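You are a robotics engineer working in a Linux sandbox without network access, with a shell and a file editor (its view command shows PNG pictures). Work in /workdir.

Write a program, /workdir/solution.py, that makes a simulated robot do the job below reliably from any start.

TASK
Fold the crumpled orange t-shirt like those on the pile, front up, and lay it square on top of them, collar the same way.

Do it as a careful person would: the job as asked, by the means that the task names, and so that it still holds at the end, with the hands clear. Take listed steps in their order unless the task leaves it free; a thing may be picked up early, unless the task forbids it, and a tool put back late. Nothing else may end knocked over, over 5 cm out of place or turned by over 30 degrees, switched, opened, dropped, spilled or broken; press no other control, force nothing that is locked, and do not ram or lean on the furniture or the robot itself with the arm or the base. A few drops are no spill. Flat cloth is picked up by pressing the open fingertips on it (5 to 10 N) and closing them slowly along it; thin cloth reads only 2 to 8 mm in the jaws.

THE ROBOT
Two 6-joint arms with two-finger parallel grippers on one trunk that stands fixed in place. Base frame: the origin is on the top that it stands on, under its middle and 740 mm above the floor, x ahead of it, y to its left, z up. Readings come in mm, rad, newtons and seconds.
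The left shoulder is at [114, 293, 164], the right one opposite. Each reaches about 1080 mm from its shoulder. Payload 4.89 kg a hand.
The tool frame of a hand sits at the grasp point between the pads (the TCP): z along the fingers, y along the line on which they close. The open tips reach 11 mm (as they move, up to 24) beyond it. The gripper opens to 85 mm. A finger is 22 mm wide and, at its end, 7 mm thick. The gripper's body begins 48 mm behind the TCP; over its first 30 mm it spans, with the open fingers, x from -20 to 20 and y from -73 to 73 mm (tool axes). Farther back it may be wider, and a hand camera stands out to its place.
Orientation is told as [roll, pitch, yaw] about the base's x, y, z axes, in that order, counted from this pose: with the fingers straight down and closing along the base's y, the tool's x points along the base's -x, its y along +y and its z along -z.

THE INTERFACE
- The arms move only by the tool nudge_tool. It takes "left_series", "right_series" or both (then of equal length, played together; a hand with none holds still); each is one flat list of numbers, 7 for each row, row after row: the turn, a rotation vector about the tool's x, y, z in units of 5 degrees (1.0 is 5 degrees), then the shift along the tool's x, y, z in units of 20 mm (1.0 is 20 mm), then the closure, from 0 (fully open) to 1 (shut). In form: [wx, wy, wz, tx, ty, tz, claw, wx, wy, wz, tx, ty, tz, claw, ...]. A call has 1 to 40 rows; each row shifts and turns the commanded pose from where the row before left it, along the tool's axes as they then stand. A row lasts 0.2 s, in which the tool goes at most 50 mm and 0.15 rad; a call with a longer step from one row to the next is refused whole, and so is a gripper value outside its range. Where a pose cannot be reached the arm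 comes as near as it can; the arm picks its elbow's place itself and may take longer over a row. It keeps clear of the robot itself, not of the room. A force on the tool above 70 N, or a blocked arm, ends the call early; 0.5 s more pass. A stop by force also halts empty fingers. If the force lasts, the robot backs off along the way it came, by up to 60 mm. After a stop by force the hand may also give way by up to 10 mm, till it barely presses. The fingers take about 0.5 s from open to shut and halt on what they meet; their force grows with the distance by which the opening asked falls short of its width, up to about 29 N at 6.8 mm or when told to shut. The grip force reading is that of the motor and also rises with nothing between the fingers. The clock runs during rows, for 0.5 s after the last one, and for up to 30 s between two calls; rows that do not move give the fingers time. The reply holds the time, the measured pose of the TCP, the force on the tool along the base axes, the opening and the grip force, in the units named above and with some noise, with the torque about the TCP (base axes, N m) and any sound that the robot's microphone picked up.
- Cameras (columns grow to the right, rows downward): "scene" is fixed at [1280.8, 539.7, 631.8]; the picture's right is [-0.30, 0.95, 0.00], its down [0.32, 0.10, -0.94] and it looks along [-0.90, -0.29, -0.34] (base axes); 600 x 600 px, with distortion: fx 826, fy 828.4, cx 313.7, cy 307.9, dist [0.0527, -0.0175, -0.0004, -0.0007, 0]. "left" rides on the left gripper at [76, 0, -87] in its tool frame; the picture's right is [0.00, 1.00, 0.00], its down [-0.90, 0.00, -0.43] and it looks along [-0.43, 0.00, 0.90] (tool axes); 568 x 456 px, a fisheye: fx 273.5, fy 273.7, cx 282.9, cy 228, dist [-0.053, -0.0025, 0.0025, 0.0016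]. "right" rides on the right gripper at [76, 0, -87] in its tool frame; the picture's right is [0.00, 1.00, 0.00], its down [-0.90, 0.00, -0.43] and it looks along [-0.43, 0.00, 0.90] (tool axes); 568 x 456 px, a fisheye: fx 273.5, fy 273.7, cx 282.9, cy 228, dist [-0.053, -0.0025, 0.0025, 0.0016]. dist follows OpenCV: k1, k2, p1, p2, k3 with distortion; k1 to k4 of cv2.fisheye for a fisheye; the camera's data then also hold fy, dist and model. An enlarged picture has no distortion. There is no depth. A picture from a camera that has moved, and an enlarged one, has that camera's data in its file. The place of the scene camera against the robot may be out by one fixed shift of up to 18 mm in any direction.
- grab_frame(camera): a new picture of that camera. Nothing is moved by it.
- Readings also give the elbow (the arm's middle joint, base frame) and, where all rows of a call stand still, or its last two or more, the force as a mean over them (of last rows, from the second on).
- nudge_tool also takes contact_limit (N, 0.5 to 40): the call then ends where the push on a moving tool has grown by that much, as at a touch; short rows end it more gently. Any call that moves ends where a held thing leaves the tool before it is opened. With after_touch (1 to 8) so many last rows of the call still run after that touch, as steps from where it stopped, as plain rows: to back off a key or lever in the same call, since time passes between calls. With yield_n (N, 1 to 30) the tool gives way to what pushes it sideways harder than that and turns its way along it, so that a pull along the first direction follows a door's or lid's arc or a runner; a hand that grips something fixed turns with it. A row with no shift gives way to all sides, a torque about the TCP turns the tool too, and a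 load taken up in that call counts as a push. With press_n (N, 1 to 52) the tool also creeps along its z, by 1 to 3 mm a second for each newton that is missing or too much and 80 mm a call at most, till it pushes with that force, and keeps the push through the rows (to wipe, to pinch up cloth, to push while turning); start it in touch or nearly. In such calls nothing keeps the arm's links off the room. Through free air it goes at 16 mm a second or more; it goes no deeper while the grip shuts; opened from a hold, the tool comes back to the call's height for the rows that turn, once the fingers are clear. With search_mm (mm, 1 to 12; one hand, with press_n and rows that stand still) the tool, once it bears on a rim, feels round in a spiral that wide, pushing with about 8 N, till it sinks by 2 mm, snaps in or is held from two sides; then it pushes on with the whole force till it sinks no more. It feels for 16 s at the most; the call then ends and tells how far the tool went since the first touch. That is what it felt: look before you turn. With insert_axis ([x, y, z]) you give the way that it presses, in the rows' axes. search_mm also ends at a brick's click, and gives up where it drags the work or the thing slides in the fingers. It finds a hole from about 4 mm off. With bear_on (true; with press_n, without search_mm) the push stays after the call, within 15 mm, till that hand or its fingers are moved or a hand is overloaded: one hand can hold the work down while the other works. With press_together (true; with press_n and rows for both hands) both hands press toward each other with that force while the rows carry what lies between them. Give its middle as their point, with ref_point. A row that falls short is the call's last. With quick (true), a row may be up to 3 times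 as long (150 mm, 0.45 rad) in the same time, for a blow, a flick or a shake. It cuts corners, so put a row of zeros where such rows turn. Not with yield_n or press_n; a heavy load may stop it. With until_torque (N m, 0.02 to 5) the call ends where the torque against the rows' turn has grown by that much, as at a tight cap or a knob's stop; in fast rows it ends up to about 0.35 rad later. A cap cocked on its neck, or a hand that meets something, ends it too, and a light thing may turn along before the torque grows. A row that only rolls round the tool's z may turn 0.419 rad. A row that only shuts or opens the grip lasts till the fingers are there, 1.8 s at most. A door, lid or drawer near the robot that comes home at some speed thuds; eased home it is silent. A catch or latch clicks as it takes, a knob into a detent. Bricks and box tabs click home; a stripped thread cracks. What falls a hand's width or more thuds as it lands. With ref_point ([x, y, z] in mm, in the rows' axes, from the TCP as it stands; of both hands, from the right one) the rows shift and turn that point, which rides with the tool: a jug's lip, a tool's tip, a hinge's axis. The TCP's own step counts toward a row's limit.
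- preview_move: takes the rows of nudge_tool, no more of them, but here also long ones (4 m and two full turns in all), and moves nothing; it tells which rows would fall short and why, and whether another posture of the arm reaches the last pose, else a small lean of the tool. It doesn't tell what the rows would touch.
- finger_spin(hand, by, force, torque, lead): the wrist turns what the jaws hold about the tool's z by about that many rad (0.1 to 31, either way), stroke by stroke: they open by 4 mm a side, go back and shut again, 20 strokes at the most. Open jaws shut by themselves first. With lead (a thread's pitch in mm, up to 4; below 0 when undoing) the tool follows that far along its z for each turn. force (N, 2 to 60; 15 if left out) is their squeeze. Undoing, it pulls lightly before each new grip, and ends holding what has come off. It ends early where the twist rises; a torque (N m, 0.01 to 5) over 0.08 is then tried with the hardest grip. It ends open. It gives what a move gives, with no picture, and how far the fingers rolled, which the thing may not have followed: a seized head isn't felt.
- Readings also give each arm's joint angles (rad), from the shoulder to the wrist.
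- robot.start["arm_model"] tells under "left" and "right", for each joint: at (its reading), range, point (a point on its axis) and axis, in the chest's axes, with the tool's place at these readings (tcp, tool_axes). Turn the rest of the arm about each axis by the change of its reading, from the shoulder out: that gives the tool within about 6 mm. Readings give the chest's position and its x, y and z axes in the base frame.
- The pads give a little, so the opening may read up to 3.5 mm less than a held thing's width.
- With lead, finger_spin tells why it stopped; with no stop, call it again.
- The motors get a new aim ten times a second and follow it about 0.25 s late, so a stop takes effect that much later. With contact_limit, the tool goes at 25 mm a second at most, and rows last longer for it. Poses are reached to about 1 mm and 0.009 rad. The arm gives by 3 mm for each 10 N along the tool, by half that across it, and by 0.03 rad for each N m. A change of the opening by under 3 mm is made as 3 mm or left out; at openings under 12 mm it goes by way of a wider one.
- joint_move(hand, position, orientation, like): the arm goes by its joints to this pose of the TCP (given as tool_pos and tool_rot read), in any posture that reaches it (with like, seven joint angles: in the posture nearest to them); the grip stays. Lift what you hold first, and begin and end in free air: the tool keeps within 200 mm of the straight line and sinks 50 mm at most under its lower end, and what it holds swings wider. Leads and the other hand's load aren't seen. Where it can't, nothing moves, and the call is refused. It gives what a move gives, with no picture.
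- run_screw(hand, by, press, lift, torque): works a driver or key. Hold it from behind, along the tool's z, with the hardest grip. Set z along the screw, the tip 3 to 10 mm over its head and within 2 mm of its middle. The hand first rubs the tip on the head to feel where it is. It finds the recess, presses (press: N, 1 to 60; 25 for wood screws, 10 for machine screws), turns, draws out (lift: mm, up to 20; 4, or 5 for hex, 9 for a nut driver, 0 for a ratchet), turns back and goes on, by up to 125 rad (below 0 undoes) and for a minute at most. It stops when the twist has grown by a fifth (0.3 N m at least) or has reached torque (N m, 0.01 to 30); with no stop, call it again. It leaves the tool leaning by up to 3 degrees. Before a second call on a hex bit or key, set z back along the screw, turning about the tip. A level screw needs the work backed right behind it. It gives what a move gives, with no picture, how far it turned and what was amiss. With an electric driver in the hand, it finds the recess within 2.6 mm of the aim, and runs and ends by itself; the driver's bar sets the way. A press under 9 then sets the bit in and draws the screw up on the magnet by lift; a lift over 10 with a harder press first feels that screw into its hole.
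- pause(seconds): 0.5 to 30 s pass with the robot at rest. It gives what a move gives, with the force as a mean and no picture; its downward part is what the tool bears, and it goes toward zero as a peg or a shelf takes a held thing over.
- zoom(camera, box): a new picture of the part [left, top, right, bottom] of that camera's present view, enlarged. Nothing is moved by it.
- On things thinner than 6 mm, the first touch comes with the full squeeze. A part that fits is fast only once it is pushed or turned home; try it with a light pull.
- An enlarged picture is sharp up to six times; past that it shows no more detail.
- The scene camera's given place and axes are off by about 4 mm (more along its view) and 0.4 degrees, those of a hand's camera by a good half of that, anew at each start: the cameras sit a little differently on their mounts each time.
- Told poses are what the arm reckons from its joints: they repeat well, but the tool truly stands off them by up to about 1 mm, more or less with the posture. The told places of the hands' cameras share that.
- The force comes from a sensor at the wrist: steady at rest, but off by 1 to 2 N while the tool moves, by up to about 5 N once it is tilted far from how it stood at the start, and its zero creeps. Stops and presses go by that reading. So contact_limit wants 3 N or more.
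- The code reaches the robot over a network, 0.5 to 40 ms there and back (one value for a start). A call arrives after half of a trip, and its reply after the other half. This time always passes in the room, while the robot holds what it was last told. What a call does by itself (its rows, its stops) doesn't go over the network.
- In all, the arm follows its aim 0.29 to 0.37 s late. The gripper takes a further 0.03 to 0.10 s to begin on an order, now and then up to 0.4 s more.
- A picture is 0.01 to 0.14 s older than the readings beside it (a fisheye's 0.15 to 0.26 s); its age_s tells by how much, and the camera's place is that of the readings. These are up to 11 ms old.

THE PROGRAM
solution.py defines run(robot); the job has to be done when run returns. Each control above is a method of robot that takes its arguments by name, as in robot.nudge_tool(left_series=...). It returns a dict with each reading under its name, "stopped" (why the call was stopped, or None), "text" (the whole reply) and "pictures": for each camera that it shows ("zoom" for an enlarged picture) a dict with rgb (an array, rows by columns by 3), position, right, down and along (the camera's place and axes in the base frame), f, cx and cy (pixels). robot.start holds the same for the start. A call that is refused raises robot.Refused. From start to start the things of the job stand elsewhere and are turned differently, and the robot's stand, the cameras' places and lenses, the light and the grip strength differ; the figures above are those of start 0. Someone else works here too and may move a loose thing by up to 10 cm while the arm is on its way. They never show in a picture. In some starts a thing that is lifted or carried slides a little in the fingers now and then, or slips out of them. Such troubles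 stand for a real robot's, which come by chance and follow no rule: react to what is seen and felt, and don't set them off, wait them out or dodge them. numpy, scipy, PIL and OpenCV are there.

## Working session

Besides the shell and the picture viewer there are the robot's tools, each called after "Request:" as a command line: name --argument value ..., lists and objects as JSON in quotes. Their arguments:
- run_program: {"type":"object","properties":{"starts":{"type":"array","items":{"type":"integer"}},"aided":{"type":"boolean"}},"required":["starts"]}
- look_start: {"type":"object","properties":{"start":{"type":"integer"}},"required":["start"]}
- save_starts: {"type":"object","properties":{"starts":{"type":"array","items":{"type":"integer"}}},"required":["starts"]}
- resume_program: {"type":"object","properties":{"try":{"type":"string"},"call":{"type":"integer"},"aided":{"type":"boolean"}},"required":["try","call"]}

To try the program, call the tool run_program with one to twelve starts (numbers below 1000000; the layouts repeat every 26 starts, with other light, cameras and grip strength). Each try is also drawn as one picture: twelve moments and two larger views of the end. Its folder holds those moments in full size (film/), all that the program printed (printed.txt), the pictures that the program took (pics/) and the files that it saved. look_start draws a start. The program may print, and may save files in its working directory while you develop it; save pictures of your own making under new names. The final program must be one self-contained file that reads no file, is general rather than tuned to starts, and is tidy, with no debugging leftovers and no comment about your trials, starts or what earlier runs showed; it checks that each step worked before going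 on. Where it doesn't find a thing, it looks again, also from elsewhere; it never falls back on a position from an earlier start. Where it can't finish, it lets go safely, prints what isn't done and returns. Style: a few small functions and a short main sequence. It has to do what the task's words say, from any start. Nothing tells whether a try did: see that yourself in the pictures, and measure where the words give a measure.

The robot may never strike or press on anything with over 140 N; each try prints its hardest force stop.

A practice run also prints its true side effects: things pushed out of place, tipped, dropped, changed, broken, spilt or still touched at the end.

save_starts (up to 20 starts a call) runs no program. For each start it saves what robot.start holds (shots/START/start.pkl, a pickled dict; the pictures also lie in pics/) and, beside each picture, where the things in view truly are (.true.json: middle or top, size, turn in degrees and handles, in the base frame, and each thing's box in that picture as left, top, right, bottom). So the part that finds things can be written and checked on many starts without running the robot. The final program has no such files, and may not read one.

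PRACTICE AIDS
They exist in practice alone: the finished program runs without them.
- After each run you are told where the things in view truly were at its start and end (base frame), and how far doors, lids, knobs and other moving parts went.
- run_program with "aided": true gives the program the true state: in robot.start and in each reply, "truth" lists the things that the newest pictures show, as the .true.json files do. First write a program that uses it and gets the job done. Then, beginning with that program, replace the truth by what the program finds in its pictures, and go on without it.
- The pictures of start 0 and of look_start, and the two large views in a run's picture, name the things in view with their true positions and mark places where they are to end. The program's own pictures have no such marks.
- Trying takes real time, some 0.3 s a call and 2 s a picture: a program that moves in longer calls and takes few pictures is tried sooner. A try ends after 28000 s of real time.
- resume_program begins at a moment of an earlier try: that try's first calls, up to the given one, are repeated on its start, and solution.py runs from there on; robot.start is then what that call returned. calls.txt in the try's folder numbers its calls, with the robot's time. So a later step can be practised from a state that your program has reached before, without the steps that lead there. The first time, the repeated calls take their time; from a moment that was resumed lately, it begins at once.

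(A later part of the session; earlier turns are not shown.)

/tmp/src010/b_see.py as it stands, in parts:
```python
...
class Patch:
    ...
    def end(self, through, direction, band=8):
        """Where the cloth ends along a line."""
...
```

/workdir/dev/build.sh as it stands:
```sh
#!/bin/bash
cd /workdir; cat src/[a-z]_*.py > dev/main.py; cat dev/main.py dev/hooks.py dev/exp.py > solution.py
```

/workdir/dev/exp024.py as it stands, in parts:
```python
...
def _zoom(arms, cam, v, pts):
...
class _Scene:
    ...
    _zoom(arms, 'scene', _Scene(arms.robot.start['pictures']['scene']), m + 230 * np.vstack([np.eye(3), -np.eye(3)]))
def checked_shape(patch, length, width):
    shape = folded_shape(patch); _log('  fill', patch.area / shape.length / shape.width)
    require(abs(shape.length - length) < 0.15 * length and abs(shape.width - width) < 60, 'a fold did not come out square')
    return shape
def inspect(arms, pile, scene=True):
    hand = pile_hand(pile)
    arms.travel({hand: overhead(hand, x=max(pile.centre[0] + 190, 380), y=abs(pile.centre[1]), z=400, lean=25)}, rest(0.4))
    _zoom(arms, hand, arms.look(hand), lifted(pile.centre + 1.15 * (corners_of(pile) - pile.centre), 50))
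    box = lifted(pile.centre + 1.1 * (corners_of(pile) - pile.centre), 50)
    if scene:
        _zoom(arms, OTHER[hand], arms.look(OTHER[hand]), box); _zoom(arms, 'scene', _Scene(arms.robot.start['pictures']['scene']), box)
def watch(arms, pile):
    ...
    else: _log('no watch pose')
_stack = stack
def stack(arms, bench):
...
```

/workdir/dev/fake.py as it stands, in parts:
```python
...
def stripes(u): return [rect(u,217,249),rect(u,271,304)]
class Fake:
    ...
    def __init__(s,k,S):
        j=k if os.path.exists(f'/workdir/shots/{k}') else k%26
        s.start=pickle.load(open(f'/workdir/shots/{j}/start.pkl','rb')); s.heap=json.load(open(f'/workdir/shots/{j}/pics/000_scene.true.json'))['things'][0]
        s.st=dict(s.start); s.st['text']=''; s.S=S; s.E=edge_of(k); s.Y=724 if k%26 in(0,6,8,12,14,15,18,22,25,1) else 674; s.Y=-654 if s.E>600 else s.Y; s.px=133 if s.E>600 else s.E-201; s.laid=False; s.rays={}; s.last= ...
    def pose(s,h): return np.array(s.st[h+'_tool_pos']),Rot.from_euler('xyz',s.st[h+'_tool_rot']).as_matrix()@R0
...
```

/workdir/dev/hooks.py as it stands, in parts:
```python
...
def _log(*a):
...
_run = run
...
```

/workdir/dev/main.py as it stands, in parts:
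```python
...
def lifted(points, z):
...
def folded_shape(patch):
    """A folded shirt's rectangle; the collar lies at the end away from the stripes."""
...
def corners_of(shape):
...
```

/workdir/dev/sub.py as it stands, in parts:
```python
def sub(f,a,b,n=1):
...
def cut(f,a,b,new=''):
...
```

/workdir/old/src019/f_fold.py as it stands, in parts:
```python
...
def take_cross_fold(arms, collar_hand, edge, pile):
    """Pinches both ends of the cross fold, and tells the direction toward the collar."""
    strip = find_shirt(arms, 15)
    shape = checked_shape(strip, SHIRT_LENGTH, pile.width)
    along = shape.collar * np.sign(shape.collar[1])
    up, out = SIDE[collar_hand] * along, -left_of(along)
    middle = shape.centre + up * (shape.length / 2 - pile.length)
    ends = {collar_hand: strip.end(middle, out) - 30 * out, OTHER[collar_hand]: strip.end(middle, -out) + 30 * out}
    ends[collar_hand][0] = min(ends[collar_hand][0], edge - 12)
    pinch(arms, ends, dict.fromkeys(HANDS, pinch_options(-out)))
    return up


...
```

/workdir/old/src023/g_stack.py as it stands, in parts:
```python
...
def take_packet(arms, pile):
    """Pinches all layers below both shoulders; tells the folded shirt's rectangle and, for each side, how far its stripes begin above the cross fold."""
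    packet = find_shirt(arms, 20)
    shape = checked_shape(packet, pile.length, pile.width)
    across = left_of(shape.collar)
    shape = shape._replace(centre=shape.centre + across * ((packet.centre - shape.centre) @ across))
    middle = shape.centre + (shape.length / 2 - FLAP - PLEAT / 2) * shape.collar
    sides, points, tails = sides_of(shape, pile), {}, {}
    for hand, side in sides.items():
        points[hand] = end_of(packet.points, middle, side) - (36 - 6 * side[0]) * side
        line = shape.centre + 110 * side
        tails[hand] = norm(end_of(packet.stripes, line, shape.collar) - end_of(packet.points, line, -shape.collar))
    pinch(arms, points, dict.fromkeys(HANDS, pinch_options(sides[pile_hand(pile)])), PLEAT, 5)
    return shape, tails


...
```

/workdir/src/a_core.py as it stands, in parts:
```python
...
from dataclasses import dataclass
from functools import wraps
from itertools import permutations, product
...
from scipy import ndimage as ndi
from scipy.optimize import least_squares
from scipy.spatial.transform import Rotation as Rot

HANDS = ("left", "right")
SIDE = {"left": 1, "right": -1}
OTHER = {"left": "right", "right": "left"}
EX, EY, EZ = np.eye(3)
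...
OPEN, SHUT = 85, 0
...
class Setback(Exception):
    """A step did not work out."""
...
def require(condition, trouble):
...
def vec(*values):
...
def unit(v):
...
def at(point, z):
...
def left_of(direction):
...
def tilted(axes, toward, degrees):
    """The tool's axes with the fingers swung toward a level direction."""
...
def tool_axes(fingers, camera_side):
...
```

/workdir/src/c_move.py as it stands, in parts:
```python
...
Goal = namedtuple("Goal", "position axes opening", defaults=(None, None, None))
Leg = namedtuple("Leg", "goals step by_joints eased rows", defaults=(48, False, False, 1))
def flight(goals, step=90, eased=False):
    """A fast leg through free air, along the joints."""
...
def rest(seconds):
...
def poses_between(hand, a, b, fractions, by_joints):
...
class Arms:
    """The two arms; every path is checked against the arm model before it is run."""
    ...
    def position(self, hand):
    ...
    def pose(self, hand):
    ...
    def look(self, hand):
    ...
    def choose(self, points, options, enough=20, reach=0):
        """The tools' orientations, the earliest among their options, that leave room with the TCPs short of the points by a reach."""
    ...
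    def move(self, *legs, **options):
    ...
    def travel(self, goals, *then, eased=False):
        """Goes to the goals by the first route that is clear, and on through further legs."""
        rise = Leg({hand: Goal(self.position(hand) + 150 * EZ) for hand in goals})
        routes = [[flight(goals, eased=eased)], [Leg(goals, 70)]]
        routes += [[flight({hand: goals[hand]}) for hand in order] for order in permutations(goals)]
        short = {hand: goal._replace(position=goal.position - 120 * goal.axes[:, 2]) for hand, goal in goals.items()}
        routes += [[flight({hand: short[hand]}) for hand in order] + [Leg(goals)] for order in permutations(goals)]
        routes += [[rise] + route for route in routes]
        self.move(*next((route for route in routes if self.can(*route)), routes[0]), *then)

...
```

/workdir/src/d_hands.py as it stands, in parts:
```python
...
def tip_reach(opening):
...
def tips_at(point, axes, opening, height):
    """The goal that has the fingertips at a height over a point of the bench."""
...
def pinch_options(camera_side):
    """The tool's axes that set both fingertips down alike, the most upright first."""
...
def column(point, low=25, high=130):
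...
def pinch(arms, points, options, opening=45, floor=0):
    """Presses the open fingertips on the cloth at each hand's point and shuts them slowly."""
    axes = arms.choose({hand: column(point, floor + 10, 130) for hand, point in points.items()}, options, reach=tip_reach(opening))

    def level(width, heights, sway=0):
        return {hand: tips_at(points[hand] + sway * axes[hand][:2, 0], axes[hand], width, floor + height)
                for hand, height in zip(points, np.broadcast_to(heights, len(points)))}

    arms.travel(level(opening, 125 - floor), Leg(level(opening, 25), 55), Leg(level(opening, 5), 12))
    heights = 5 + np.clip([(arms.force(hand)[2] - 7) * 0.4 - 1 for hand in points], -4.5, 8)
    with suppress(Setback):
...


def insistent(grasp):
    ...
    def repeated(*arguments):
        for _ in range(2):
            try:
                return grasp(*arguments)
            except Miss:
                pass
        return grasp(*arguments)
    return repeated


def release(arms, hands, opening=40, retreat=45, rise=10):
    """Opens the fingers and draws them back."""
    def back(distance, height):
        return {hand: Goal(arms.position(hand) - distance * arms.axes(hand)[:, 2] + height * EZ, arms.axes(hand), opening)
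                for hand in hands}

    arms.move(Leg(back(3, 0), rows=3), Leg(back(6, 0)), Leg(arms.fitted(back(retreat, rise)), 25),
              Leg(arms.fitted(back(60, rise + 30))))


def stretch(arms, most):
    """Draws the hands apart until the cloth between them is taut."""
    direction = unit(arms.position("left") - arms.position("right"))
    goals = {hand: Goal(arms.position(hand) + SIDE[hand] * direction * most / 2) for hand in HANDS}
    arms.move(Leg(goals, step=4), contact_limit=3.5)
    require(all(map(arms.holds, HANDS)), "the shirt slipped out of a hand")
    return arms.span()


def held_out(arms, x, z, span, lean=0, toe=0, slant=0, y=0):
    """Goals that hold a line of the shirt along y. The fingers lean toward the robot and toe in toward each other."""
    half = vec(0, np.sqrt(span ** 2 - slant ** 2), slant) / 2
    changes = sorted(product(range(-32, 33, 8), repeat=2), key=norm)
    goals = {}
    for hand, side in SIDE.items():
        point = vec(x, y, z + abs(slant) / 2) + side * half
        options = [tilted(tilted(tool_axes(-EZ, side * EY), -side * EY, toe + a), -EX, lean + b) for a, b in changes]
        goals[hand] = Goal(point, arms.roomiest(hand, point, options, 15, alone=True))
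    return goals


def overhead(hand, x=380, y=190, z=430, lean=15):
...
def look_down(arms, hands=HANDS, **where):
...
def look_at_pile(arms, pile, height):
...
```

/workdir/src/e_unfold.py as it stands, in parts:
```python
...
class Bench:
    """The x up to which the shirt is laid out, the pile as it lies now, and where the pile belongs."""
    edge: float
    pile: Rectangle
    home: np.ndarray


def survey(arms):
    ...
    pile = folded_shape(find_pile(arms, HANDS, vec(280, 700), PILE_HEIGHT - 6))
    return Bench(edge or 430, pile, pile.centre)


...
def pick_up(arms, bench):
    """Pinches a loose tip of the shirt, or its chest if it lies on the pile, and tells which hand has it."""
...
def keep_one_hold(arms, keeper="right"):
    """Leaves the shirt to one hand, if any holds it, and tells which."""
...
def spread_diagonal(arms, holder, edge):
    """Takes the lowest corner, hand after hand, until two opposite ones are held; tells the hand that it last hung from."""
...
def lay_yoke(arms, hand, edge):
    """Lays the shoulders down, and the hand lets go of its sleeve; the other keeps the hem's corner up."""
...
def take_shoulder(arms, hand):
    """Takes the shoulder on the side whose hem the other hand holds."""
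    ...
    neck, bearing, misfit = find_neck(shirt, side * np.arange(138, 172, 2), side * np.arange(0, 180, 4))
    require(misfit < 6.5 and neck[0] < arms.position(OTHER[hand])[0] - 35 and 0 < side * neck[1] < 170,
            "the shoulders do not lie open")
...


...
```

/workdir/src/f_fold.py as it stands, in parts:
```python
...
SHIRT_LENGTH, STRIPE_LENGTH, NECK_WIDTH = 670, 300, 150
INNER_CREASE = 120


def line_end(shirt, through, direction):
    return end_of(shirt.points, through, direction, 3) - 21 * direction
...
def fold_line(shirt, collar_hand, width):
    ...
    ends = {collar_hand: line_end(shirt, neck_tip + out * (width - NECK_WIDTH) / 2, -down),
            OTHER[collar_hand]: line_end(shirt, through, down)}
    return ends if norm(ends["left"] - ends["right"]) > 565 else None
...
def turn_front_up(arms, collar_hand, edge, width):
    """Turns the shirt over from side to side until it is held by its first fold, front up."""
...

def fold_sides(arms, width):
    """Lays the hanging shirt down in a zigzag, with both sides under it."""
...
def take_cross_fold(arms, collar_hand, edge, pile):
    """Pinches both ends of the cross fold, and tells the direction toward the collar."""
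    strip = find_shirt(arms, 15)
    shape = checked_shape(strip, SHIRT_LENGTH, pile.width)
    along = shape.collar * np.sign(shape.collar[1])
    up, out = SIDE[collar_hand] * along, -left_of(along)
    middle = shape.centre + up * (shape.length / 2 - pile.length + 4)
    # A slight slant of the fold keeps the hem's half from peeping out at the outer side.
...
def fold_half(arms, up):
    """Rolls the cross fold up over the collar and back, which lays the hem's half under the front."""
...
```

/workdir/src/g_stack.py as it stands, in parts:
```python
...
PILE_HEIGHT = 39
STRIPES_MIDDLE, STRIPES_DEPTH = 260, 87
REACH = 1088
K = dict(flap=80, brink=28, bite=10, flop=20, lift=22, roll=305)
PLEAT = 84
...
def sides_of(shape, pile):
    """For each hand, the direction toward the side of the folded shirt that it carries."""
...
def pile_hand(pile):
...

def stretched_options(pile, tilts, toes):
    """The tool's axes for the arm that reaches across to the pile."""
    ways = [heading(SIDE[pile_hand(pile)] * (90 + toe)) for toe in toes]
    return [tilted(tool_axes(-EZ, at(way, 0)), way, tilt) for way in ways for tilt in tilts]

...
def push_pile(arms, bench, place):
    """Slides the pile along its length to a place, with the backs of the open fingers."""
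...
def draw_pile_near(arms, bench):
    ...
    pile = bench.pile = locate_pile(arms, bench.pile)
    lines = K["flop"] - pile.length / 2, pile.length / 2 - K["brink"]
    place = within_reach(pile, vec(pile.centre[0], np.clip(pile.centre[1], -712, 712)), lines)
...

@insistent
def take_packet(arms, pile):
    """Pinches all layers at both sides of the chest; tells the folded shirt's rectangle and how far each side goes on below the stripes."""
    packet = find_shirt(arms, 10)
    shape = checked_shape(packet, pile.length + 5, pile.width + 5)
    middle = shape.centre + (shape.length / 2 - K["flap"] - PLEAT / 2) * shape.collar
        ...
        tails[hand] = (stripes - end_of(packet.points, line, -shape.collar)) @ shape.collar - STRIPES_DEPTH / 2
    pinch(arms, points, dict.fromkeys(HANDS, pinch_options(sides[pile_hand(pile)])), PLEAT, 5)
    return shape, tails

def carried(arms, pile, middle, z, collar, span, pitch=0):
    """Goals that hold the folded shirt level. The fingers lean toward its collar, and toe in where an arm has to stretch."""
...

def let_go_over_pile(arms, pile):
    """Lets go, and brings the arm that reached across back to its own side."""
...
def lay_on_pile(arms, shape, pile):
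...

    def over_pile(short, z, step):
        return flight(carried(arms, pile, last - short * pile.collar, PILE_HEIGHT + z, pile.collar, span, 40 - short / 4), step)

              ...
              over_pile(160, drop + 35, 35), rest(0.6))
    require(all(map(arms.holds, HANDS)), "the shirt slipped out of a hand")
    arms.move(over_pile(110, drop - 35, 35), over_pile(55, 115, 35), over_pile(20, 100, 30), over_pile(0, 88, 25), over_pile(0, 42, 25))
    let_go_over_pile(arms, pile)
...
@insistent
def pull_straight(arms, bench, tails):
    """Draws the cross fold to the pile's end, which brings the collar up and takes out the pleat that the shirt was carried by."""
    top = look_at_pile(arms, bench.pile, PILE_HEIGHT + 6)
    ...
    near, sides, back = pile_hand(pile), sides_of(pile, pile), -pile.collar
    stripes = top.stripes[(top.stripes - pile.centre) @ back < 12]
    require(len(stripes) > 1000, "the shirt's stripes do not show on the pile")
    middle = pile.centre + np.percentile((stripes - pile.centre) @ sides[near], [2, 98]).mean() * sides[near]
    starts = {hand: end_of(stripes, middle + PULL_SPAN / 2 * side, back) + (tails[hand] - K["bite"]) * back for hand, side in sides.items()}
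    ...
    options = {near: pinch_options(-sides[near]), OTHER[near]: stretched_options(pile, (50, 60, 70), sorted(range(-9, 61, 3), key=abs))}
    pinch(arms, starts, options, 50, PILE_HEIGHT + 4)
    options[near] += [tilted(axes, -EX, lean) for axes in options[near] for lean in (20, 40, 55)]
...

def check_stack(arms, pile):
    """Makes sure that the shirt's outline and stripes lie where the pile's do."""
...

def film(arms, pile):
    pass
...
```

View /workdir/view/a.png

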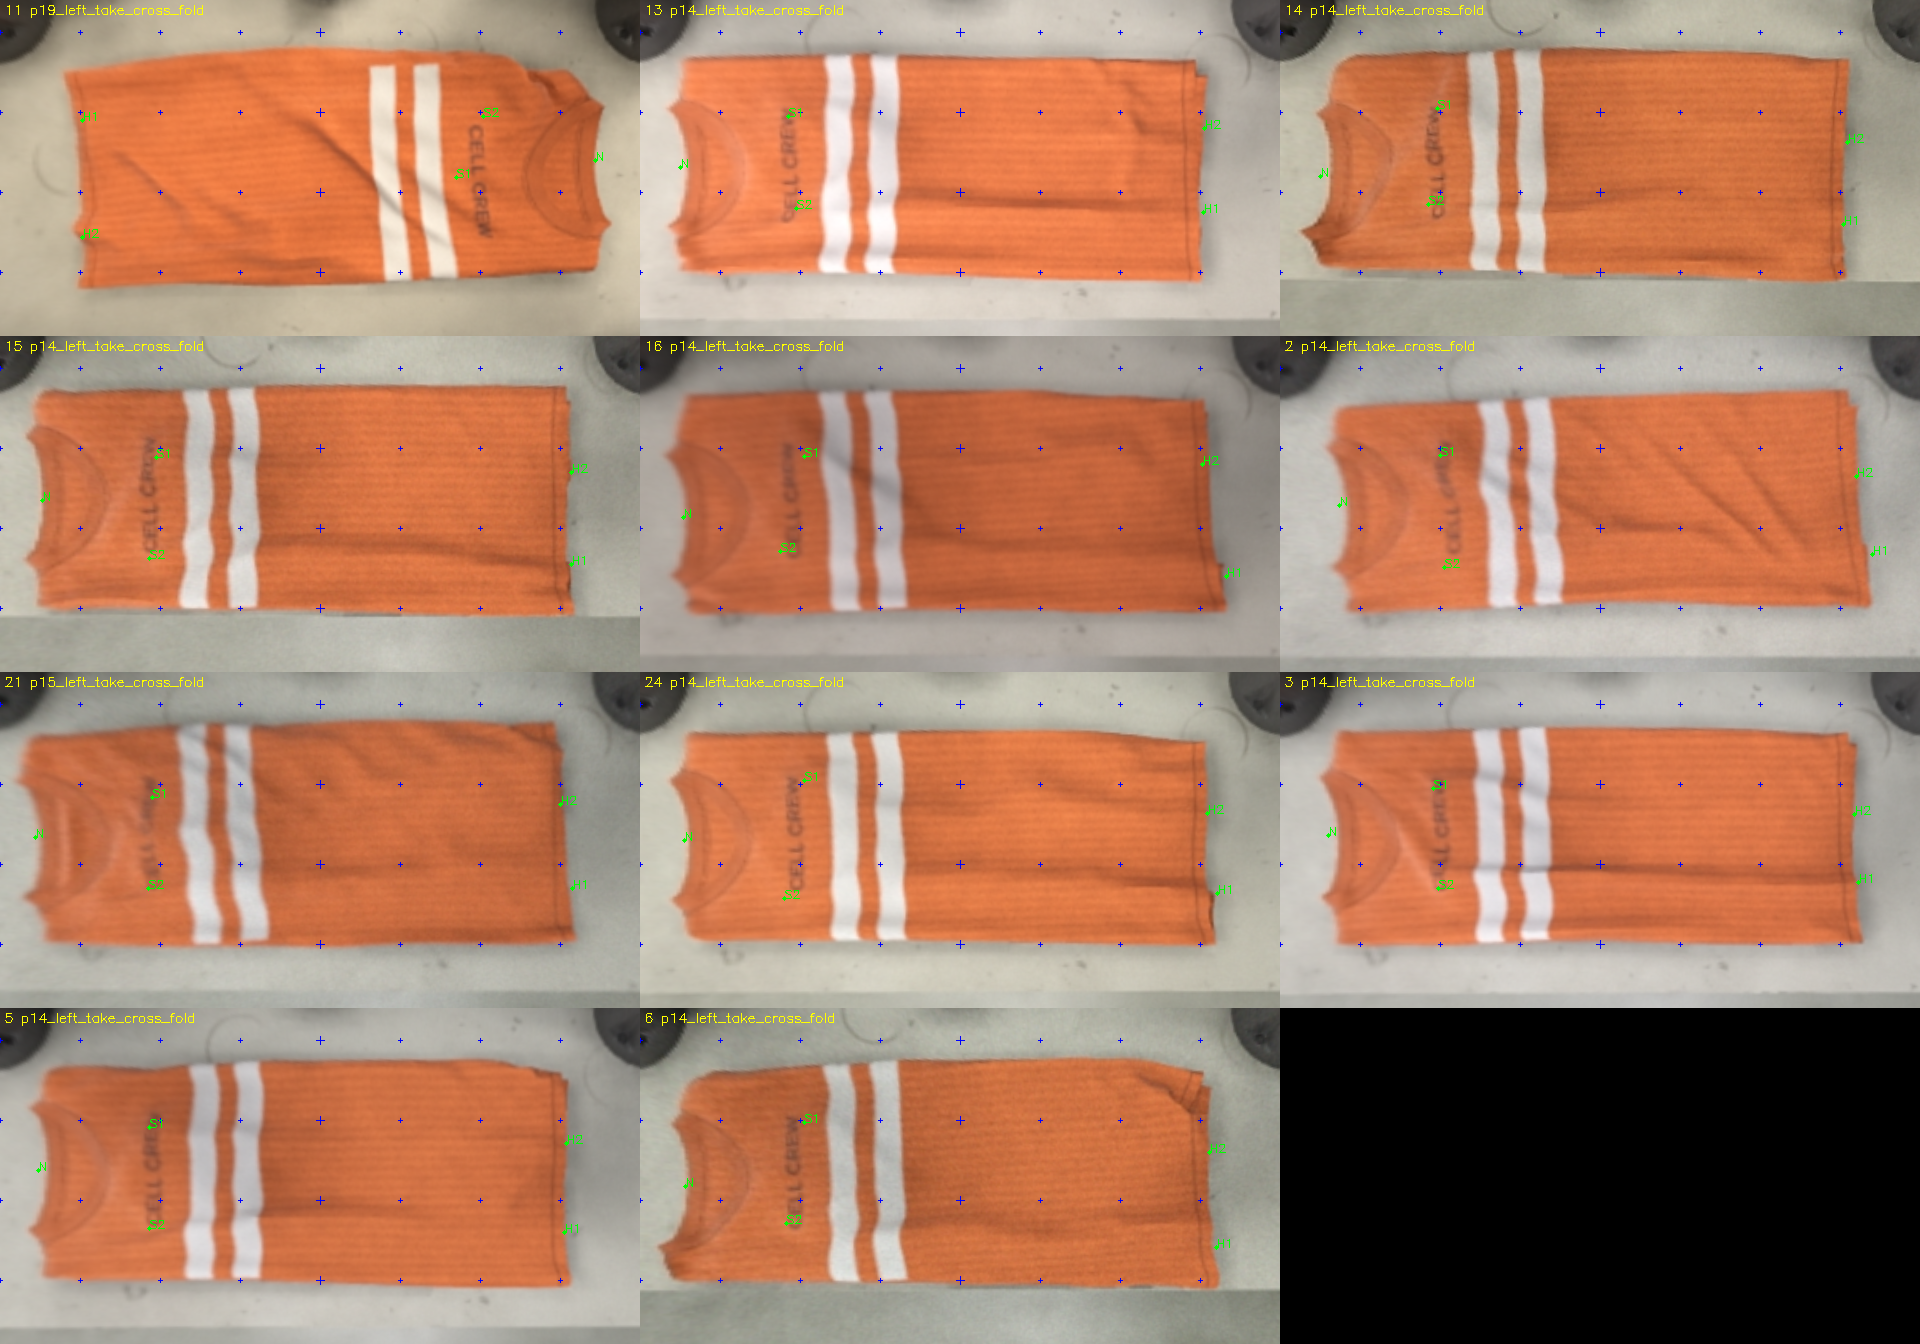

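View /workdir/view/b.png

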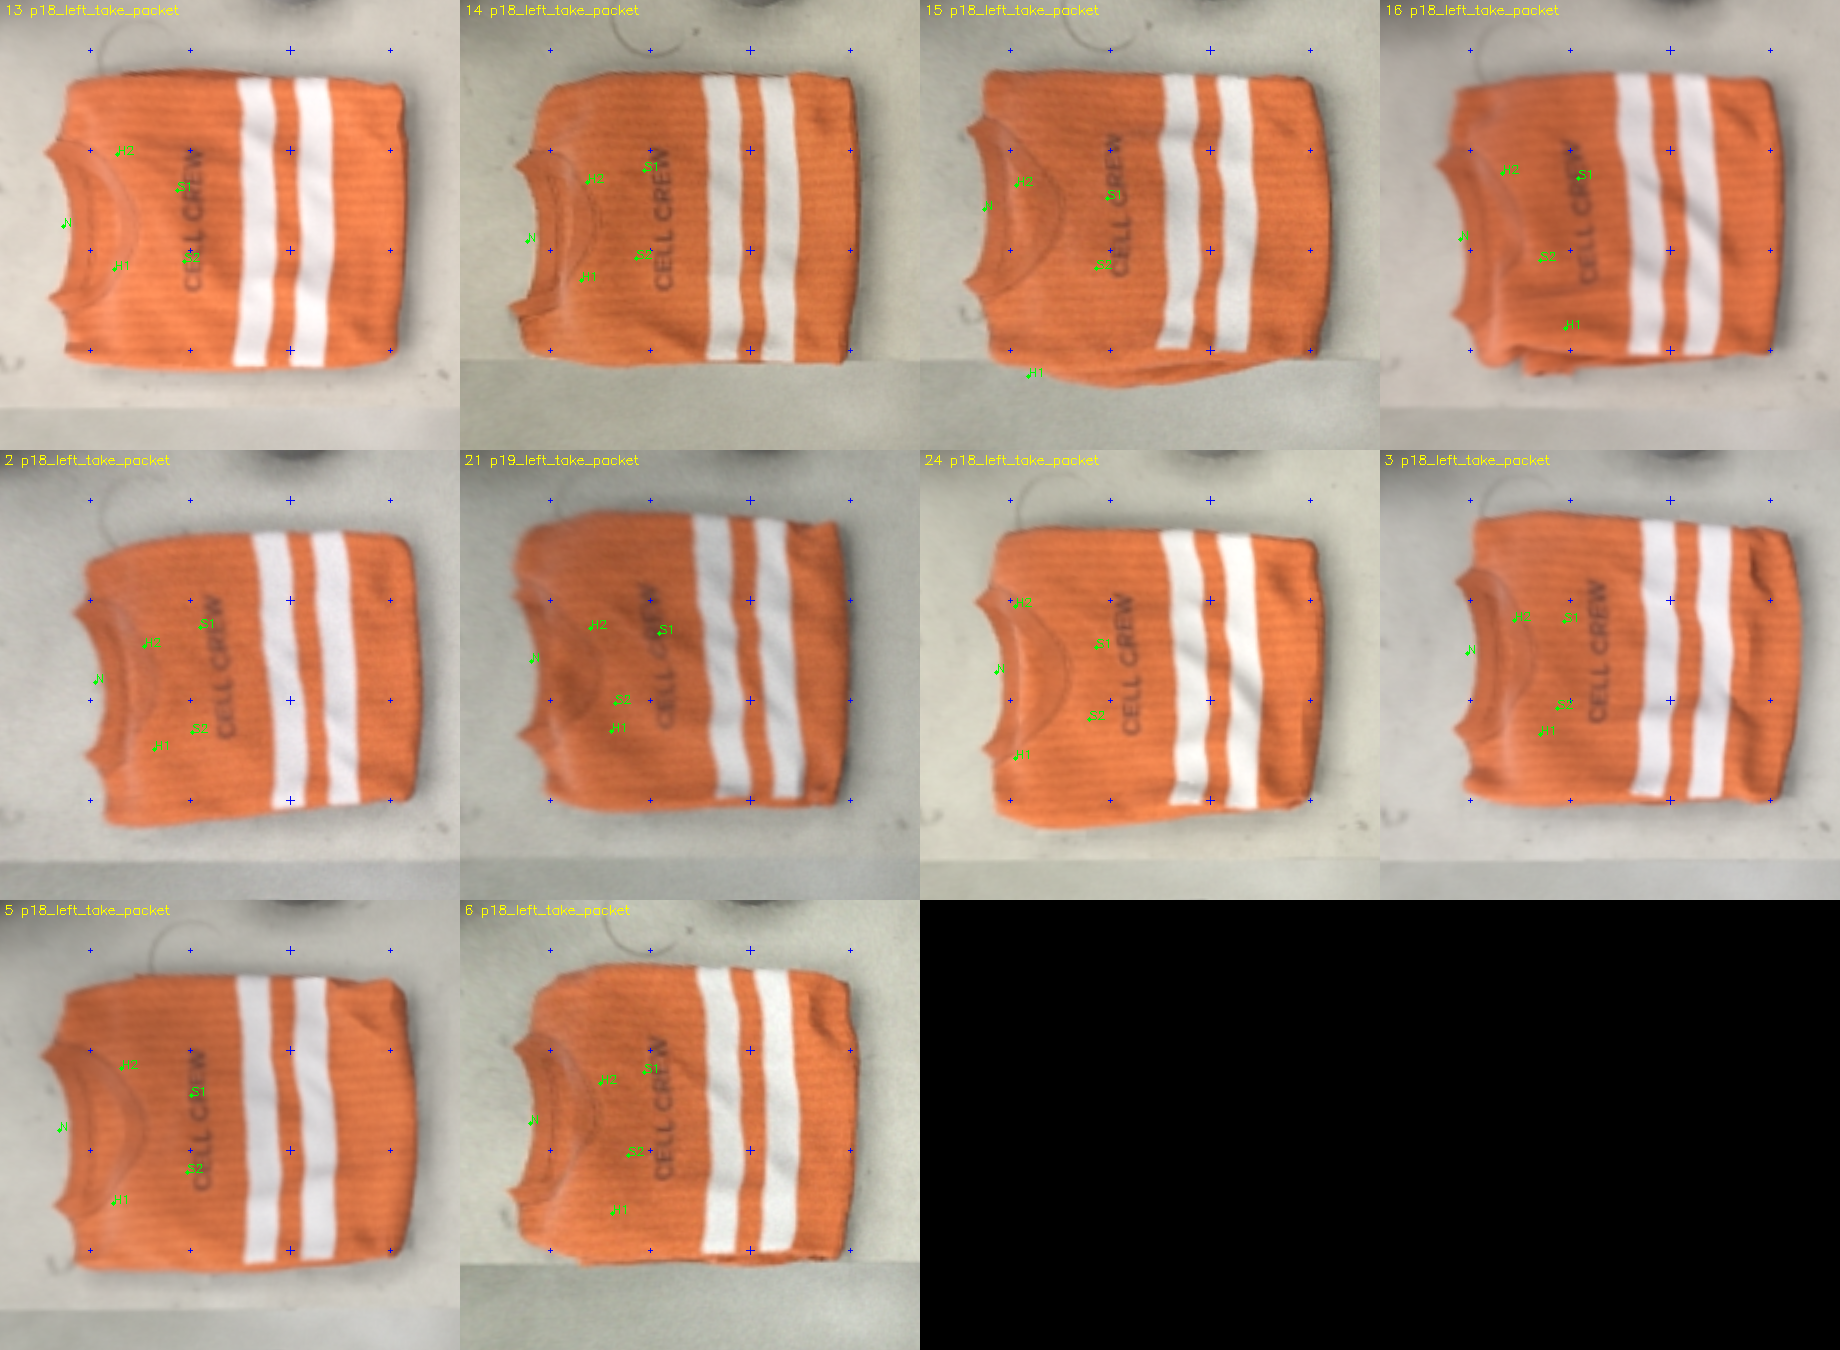

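```bash
cd /workdir && cp -r src old/src024 && python - <<'EOF'
import sys; sys.path.insert(0,'dev')
from sub import *
# motion
sub('src/c_move.py','''        routes = [[flight(goals, eased=eased)], [Leg(goals, 70)]]
''','''        halfway = {hand: Goal((self.position(hand) + goal.position) / 2, poses_between(hand, self.pose(hand), goal, vec(0.5), True)[1][0])
                   for hand, goal in goals.items()}
        routes = [[flight(goals, eased=eased)], [Leg(goals, 70)], [flight(halfway), flight(goals)]]
''')
# pinch with a floor for each hand
sub('src/d_hands.py','column(point, floor + 10, 130)','column(point, np.min(floor) + 10, 130)')
sub('src/d_hands.py','''axes[hand], width, floor + height)
                for hand, height in zip(points, np.broadcast_to(heights, len(points)))}''','''axes[hand], width, height)
                for hand, height in zip(points, np.broadcast_to(floor + heights, len(points)))}''')
sub('src/e_unfold.py','misfit < 6.5','misfit < 7.5')
sub('src/e_unfold.py','''the pile as it lies now, and where the pile belongs."""
    edge: float
    pile: Rectangle
    home: np.ndarray''','''the pile as it lies now, and where it lay before it was slid."""
    edge: float
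    pile: Rectangle
    home: np.ndarray = None''')
sub('src/e_unfold.py','Bench(edge or 430, pile, pile.centre)','Bench(edge or 430, pile)')
# folding
sub('src/f_fold.py','INNER_CREASE = 120\n','''INNER_CREASE = 120
# The side folds roll open a little later on; the taper keeps the hem's half hidden under the front.
ROLL_OUT, TAPER = 10, 14
''')
sub('src/f_fold.py','OTHER[collar_hand]: line_end(shirt, through, down)}','OTHER[collar_hand]: line_end(shirt, through - out * TAPER / 2, down)}')
cut('src/f_fold.py','def fold_sides','@insistent\ndef take_cross','''def fold_sides(arms, collar_hand, edge, width):
    """Lays the hanging shirt down in a zigzag, with both sides under it."""
    span, inner, hem_hand = arms.span() - 3, np.clip(edge - width, K["inner"], INNER_CREASE), OTHER[collar_hand]

    def leg(x, z, lean, toe, step=35):
        return Leg(held_out(arms, inner + x, width - TAPER + z, span, lean, toe, TAPER * SIDE[collar_hand]), step)

    down = held_out(arms, inner + width, 32, span, 40)
    down[hem_hand] = down[hem_hand]._replace(position=down[hem_hand].position - TAPER * EX)
    arms.move(leg(270, 270, 0, 0, 48), leg(120, 120, 35, -10), leg(0, 0, 60, -15), leg(100, -80, 45, -10), Leg(down, 35))
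    release(arms, HANDS)


def checked_shape(patch, length, width):
    shape = folded_shape(patch)
    require(abs(shape.length - length) < 0.08 * length and abs(shape.width - width) < 27
            and patch.area > 0.82 * shape.length * shape.width, "a fold did not come out square")
    return shape


''')
sub('src/f_fold.py','checked_shape(strip, SHIRT_LENGTH, pile.width)','checked_shape(strip, SHIRT_LENGTH, pile.width - ROLL_OUT - TAPER / 2)')
sub('src/f_fold.py','pile.length + 4)','pile.length)')
# stacking
sub('src/g_stack.py','bite=10, flop=20, lift=22, roll=305','bite=13, flop=18, lift=22, roll=316, inner=100')
sub('src/g_stack.py','checked_shape(packet, pile.length + 5, pile.width + 5)','checked_shape(packet, pile.length, pile.width)')
sub('src/g_stack.py','def stretched_options(pile, tilts, toes):','def stretched_options(pile, tilts, toes, facing=1):')
sub('src/g_stack.py','tool_axes(-EZ, at(way, 0)), way, tilt)','tool_axes(-EZ, at(facing * way, 0)), way, tilt)')
sub('src/g_stack.py','''    lines = K["flop"]''','''    bench.home = pile.centre if bench.home is None else bench.home
    lines = K["flop"]''')
sub('src/g_stack.py','pinch_options(sides[pile_hand(pile)])), PLEAT, 5)','pinch_options(min(sides.values(), key=lambda side: side[0]))), PLEAT, 5)')
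cut('src/g_stack.py','def carried','def let_go_over','''def carried(arms, pile, facing, span, middle, z, collar, pitch=0):
    """Goals that hold the folded shirt level. The fingers lean toward its collar, and toe in where an arm has to stretch."""
    sides, near = sides_of(pile._replace(collar=collar), pile), pile_hand(pile)
    tips = {hand: at(middle + side * span / 2, z) for hand, side in sides.items()}
    upright, *leaning = pinch_options(facing * sides[near])
    options = dict.fromkeys(HANDS, [tilted(upright, collar, pitch + more) for more in (0, 15, -15, 30)] + [upright, *leaning])
    options[OTHER[near]] = options[near] + stretched_options(pile, [65 + 5 * facing], range(-10, 61, 2), facing)
    axes = arms.choose(tips, options, 14, tip_reach(SHUT))
    return {hand: Goal(tips[hand] - tip_reach(SHUT) * axes[hand][:, 2], axes[hand]) for hand in HANDS}


''')
cut('src/g_stack.py','''
    def over_pile(short''','''    require(all(map(arms.holds, HANDS)), "the shirt slipped out of a hand")
    arms.move(over_pile(110''','''    hold = partial(carried, arms, pile, -np.sign(sides_of(shape, pile)[pile_hand(pile)][0]), span)

    def over_pile(short, z, step):
        return flight(hold(last - short * pile.collar, PILE_HEIGHT + z, pile.collar, 40 - short / 4), step)

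    arms.move(Leg(hold(grip - 35 * shape.collar, 115, shape.collar), 35), Leg(hold(grip - 110 * shape.collar, drop + 70, shape.collar), 45),
              Leg(hold(vec(370, 0.15 * last[1]), drop + 100, unit(shape.collar + pile.collar)), 50),
              Leg(hold(vec(440, 0.45 * last[1]), drop + 100, pile.collar), 60),
              flight(hold(vec(420, 0.8 * last[1]), drop + 100, pile.collar), 60), over_pile(160, drop + 35, 35), rest(0.6))
''')
sub('src/a_core.py','from functools import wraps','from functools import partial, wraps')
sub('src/a_core.py','from scipy.optimize import least_squares\n','')
sub('src/g_stack.py','''@insistent
def pull_straight''','''def upper_stripes(stripes, pile):
    """Leaves out the stripes of the shirt below."""
    require(len(stripes) > 30, "the shirt's stripes do not show on the pile")
    return stripes[stripes @ pile.collar > (stripes @ pile.collar).max() - STRIPES_DEPTH - 30]


@insistent
def pull_straight''')
cut('src/g_stack.py','    stripes = top.stripes[(top','    middle = pile.centre + np','''    stripes = upper_stripes(top.stripes, pile)
''')
sub('src/g_stack.py','pinch(arms, starts, options, 50, PILE_HEIGHT + 4)','pinch(arms, starts, options, 50, PILE_HEIGHT + vec(*[4 if hand == near else 1 for hand in starts]))')
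cut('src/g_stack.py','def check_stack','def film','''def lies_square(arms, pile):
    """Tells whether the shirt's outline and stripes lie where the pile's do."""
    top = look_at_pile(arms, pile, PILE_HEIGHT + 14)
    frame = np.column_stack([pile.collar, left_of(pile.collar)])
    overhang = (abs((top.outline - pile.centre) @ frame) - vec(pile.length, pile.width) / 2).max(0)
    corners = vec(pile.length / 2 - STRIPES_MIDDLE, 0) + np.outer([-0.5, 0.5], [STRIPES_DEPTH, pile.width])
    misfit = np.percentile((upper_stripes(top.stripes, pile) - pile.centre) @ frame, [0.5, 99.5], axis=0) - corners
    K["square"] = overhang, misfit
    return max(overhang.max(), abs(misfit).max()) < 27


''')
sub('src/g_stack.py','STRIPES_MIDDLE, STRIPES_DEPTH = 260, 87','STRIPES_MIDDLE, STRIPES_DEPTH = 256, 87')
cut('src/g_stack.py','''    pull_straight(arms, bench, tails)
    check_stack''',None,'''    for _ in range(2):
        pull_straight(arms, bench, tails)
        if lies_square(arms, bench.pile):
            return
    raise Setback("the shirt does not lie square on the pile")


# ---------------------------------------------------------------- the job

ATTEMPTS, LAST_START = 8, 400


def fold_and_stack(arms, bench):
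    hand, width = spread_diagonal(arms, keep_one_hold(arms) or pick_up(arms, bench), bench.edge), bench.pile.width - ROLL_OUT
    lay_yoke(arms, hand, bench.edge)
    take_shoulder(arms, hand)
    turn_front_up(arms, hand, bench.edge, width)
    fold_sides(arms, hand, bench.edge, width + 3)
    fold_half(arms, take_cross_fold(arms, hand, bench.edge, bench.pile))
    stack(arms, bench)


def persevere(arms, bench):
    """Begins the folding anew after each setback, and tells whether it came to its end."""
    for _ in range(ATTEMPTS):
        try:
            fold_and_stack(arms, bench)
            return True
        except Setback as trouble:
            print("Setback:", trouble)
            if arms.state["time"] > LAST_START:
                break
    return False


def clear_up(arms, bench):
    """Puts down what is still held, and slides the pile back to where it lay."""
    hand = keep_one_hold(arms)
    if hand:
        arms.travel({hand: overhead(hand, x=330, y=0, z=600)._replace(opening=SHUT)})
        arms.travel({hand: overhead(hand, x=200, y=100, z=120, lean=0)._replace(opening=SHUT)})
        release(arms, [hand])
    if bench.home is not None:
        push_pile(arms, bench, bench.home)


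def run(robot):
    arms, done = Arms(robot), False
    try:
        bench = survey(arms)
        done = persevere(arms, bench)
        clear_up(arms, bench)
        finish(arms, bench)
    except Setback as trouble:
        print("The bench is not cleared up:", trouble)
        with suppress(Setback):
            arms.move(Leg(dict.fromkeys(HANDS, Goal(opening=OPEN)), rows=3))
    print("The shirt lies folded on the pile." if done else "Not done: the shirt does not lie neatly folded on the pile.")
''')
s=open('dev/exp024.py').read()
s=s[:s.index('_stack = stack')].replace('check_stack','lies_square clear_up pat')
s=s.replace("""    require(abs(shape.length - length) < 0.15 * length and abs(shape.width - width) < 60, 'a fold did not come out square')
""","""    with suppress(Setback): _checked(patch, length, width)
    require(abs(shape.length - length) < 0.15 * length and abs(shape.width - width) < 70, 'a fold did not come out square')
""").replace("def checked_shape","_checked = checked_shape\ndef checked_shape")
s+='''_stack, _square = stack, lies_square
def film(arms, pile): pass
def stack(arms, bench):
    global LAST_START
    LAST_START = 0; _stack(arms, bench)
def lies_square(arms, pile):
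    r = _square(arms, pile); _log('  square', *K['square'][0].round(), K['square'][1].ravel()); return r
def pat(arms, pile, ahead, sides):
    hand = pile_hand(pile); pts = [pile.centre + ahead * pile.collar + s * left_of(pile.collar) for s in sides]
    axes = arms.choose({hand: [column(p, 60) for p in pts]}, {hand: pinch_options(vec(-1, 0)) + pinch_options(vec(1, 0))})[hand]
    T = lambda p, h: {hand: tips_at(p, axes, 40, PILE_HEIGHT + h)}
    arms.travel(T(pts[0], 90), *[l for p in pts for l in (Leg(T(p, 60)), Leg(T(p, 9), 26), rest(0.2), Leg(T(p, 60), 60))])
    look_at_pile(arms, pile, 45)
def finish(arms, bench):
    pile = bench.pile
    if bench.home is None: return
    watch(arms, pile); inspect(arms, pile); look_at_pile(arms, pile, 45)
    look_down(arms, [pile_hand(pile)], x=max(pile.centre[0] + 70, 250), y=abs(pile.centre[1]), z=400, lean=10)
    if K['pat']: pat(arms, pile, 115, (95, -95)); pat(arms, pile, -148, (-105, 0, 105)); _spy.stage = 'pat'; _zoom(arms, OTHER[pile_hand(pile)], arms.look(OTHER[pile_hand(pile)]), lifted(pile.centre + 1.1 * (corners_of(pile) - pile.centre), 50))
def experiment(robot, k):
    global LAST_START
    LAST_START = 70; K['pat'] = k % 26 in (7, 10, 20, 17, 18, 22)
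    _run(robot)
'''
s=s.replace("; _zoom(arms, 'scene', _Scene(arms.robot.start['pictures']['scene']), box)","")
open('dev/exp.py','w').write(s)
sub('dev/fake.py','s.Y=-654','s.Y=-675')
EOF
bash dev/build.sh && time python dev/fake.py 18 23 11 4 19 7
```

```text
The shirt lies folded on the pile.
18 410 pat END 188.0
Setback: a place is out of reach
Not done: the shirt does not lie neatly folded on the pile.
23 685 inspect END 177.6   !! a place is out of reach   !! a place is out of reach
Setback: a place is out of reach
Not done: the shirt does not lie neatly folded on the pile.
11 685 inspect END 157.6   !! a place is out of reach   !! a place is out of reach
The shirt lies folded on the pile.
4 315 inspect END 166.8
The shirt lies folded on the pile.
19 365 inspect END 174.0
The shirt lies folded on the pile.
7 465 pat END 179.0
real	0m35.750s
user	0m34.767s
sys	0m1.650s
```

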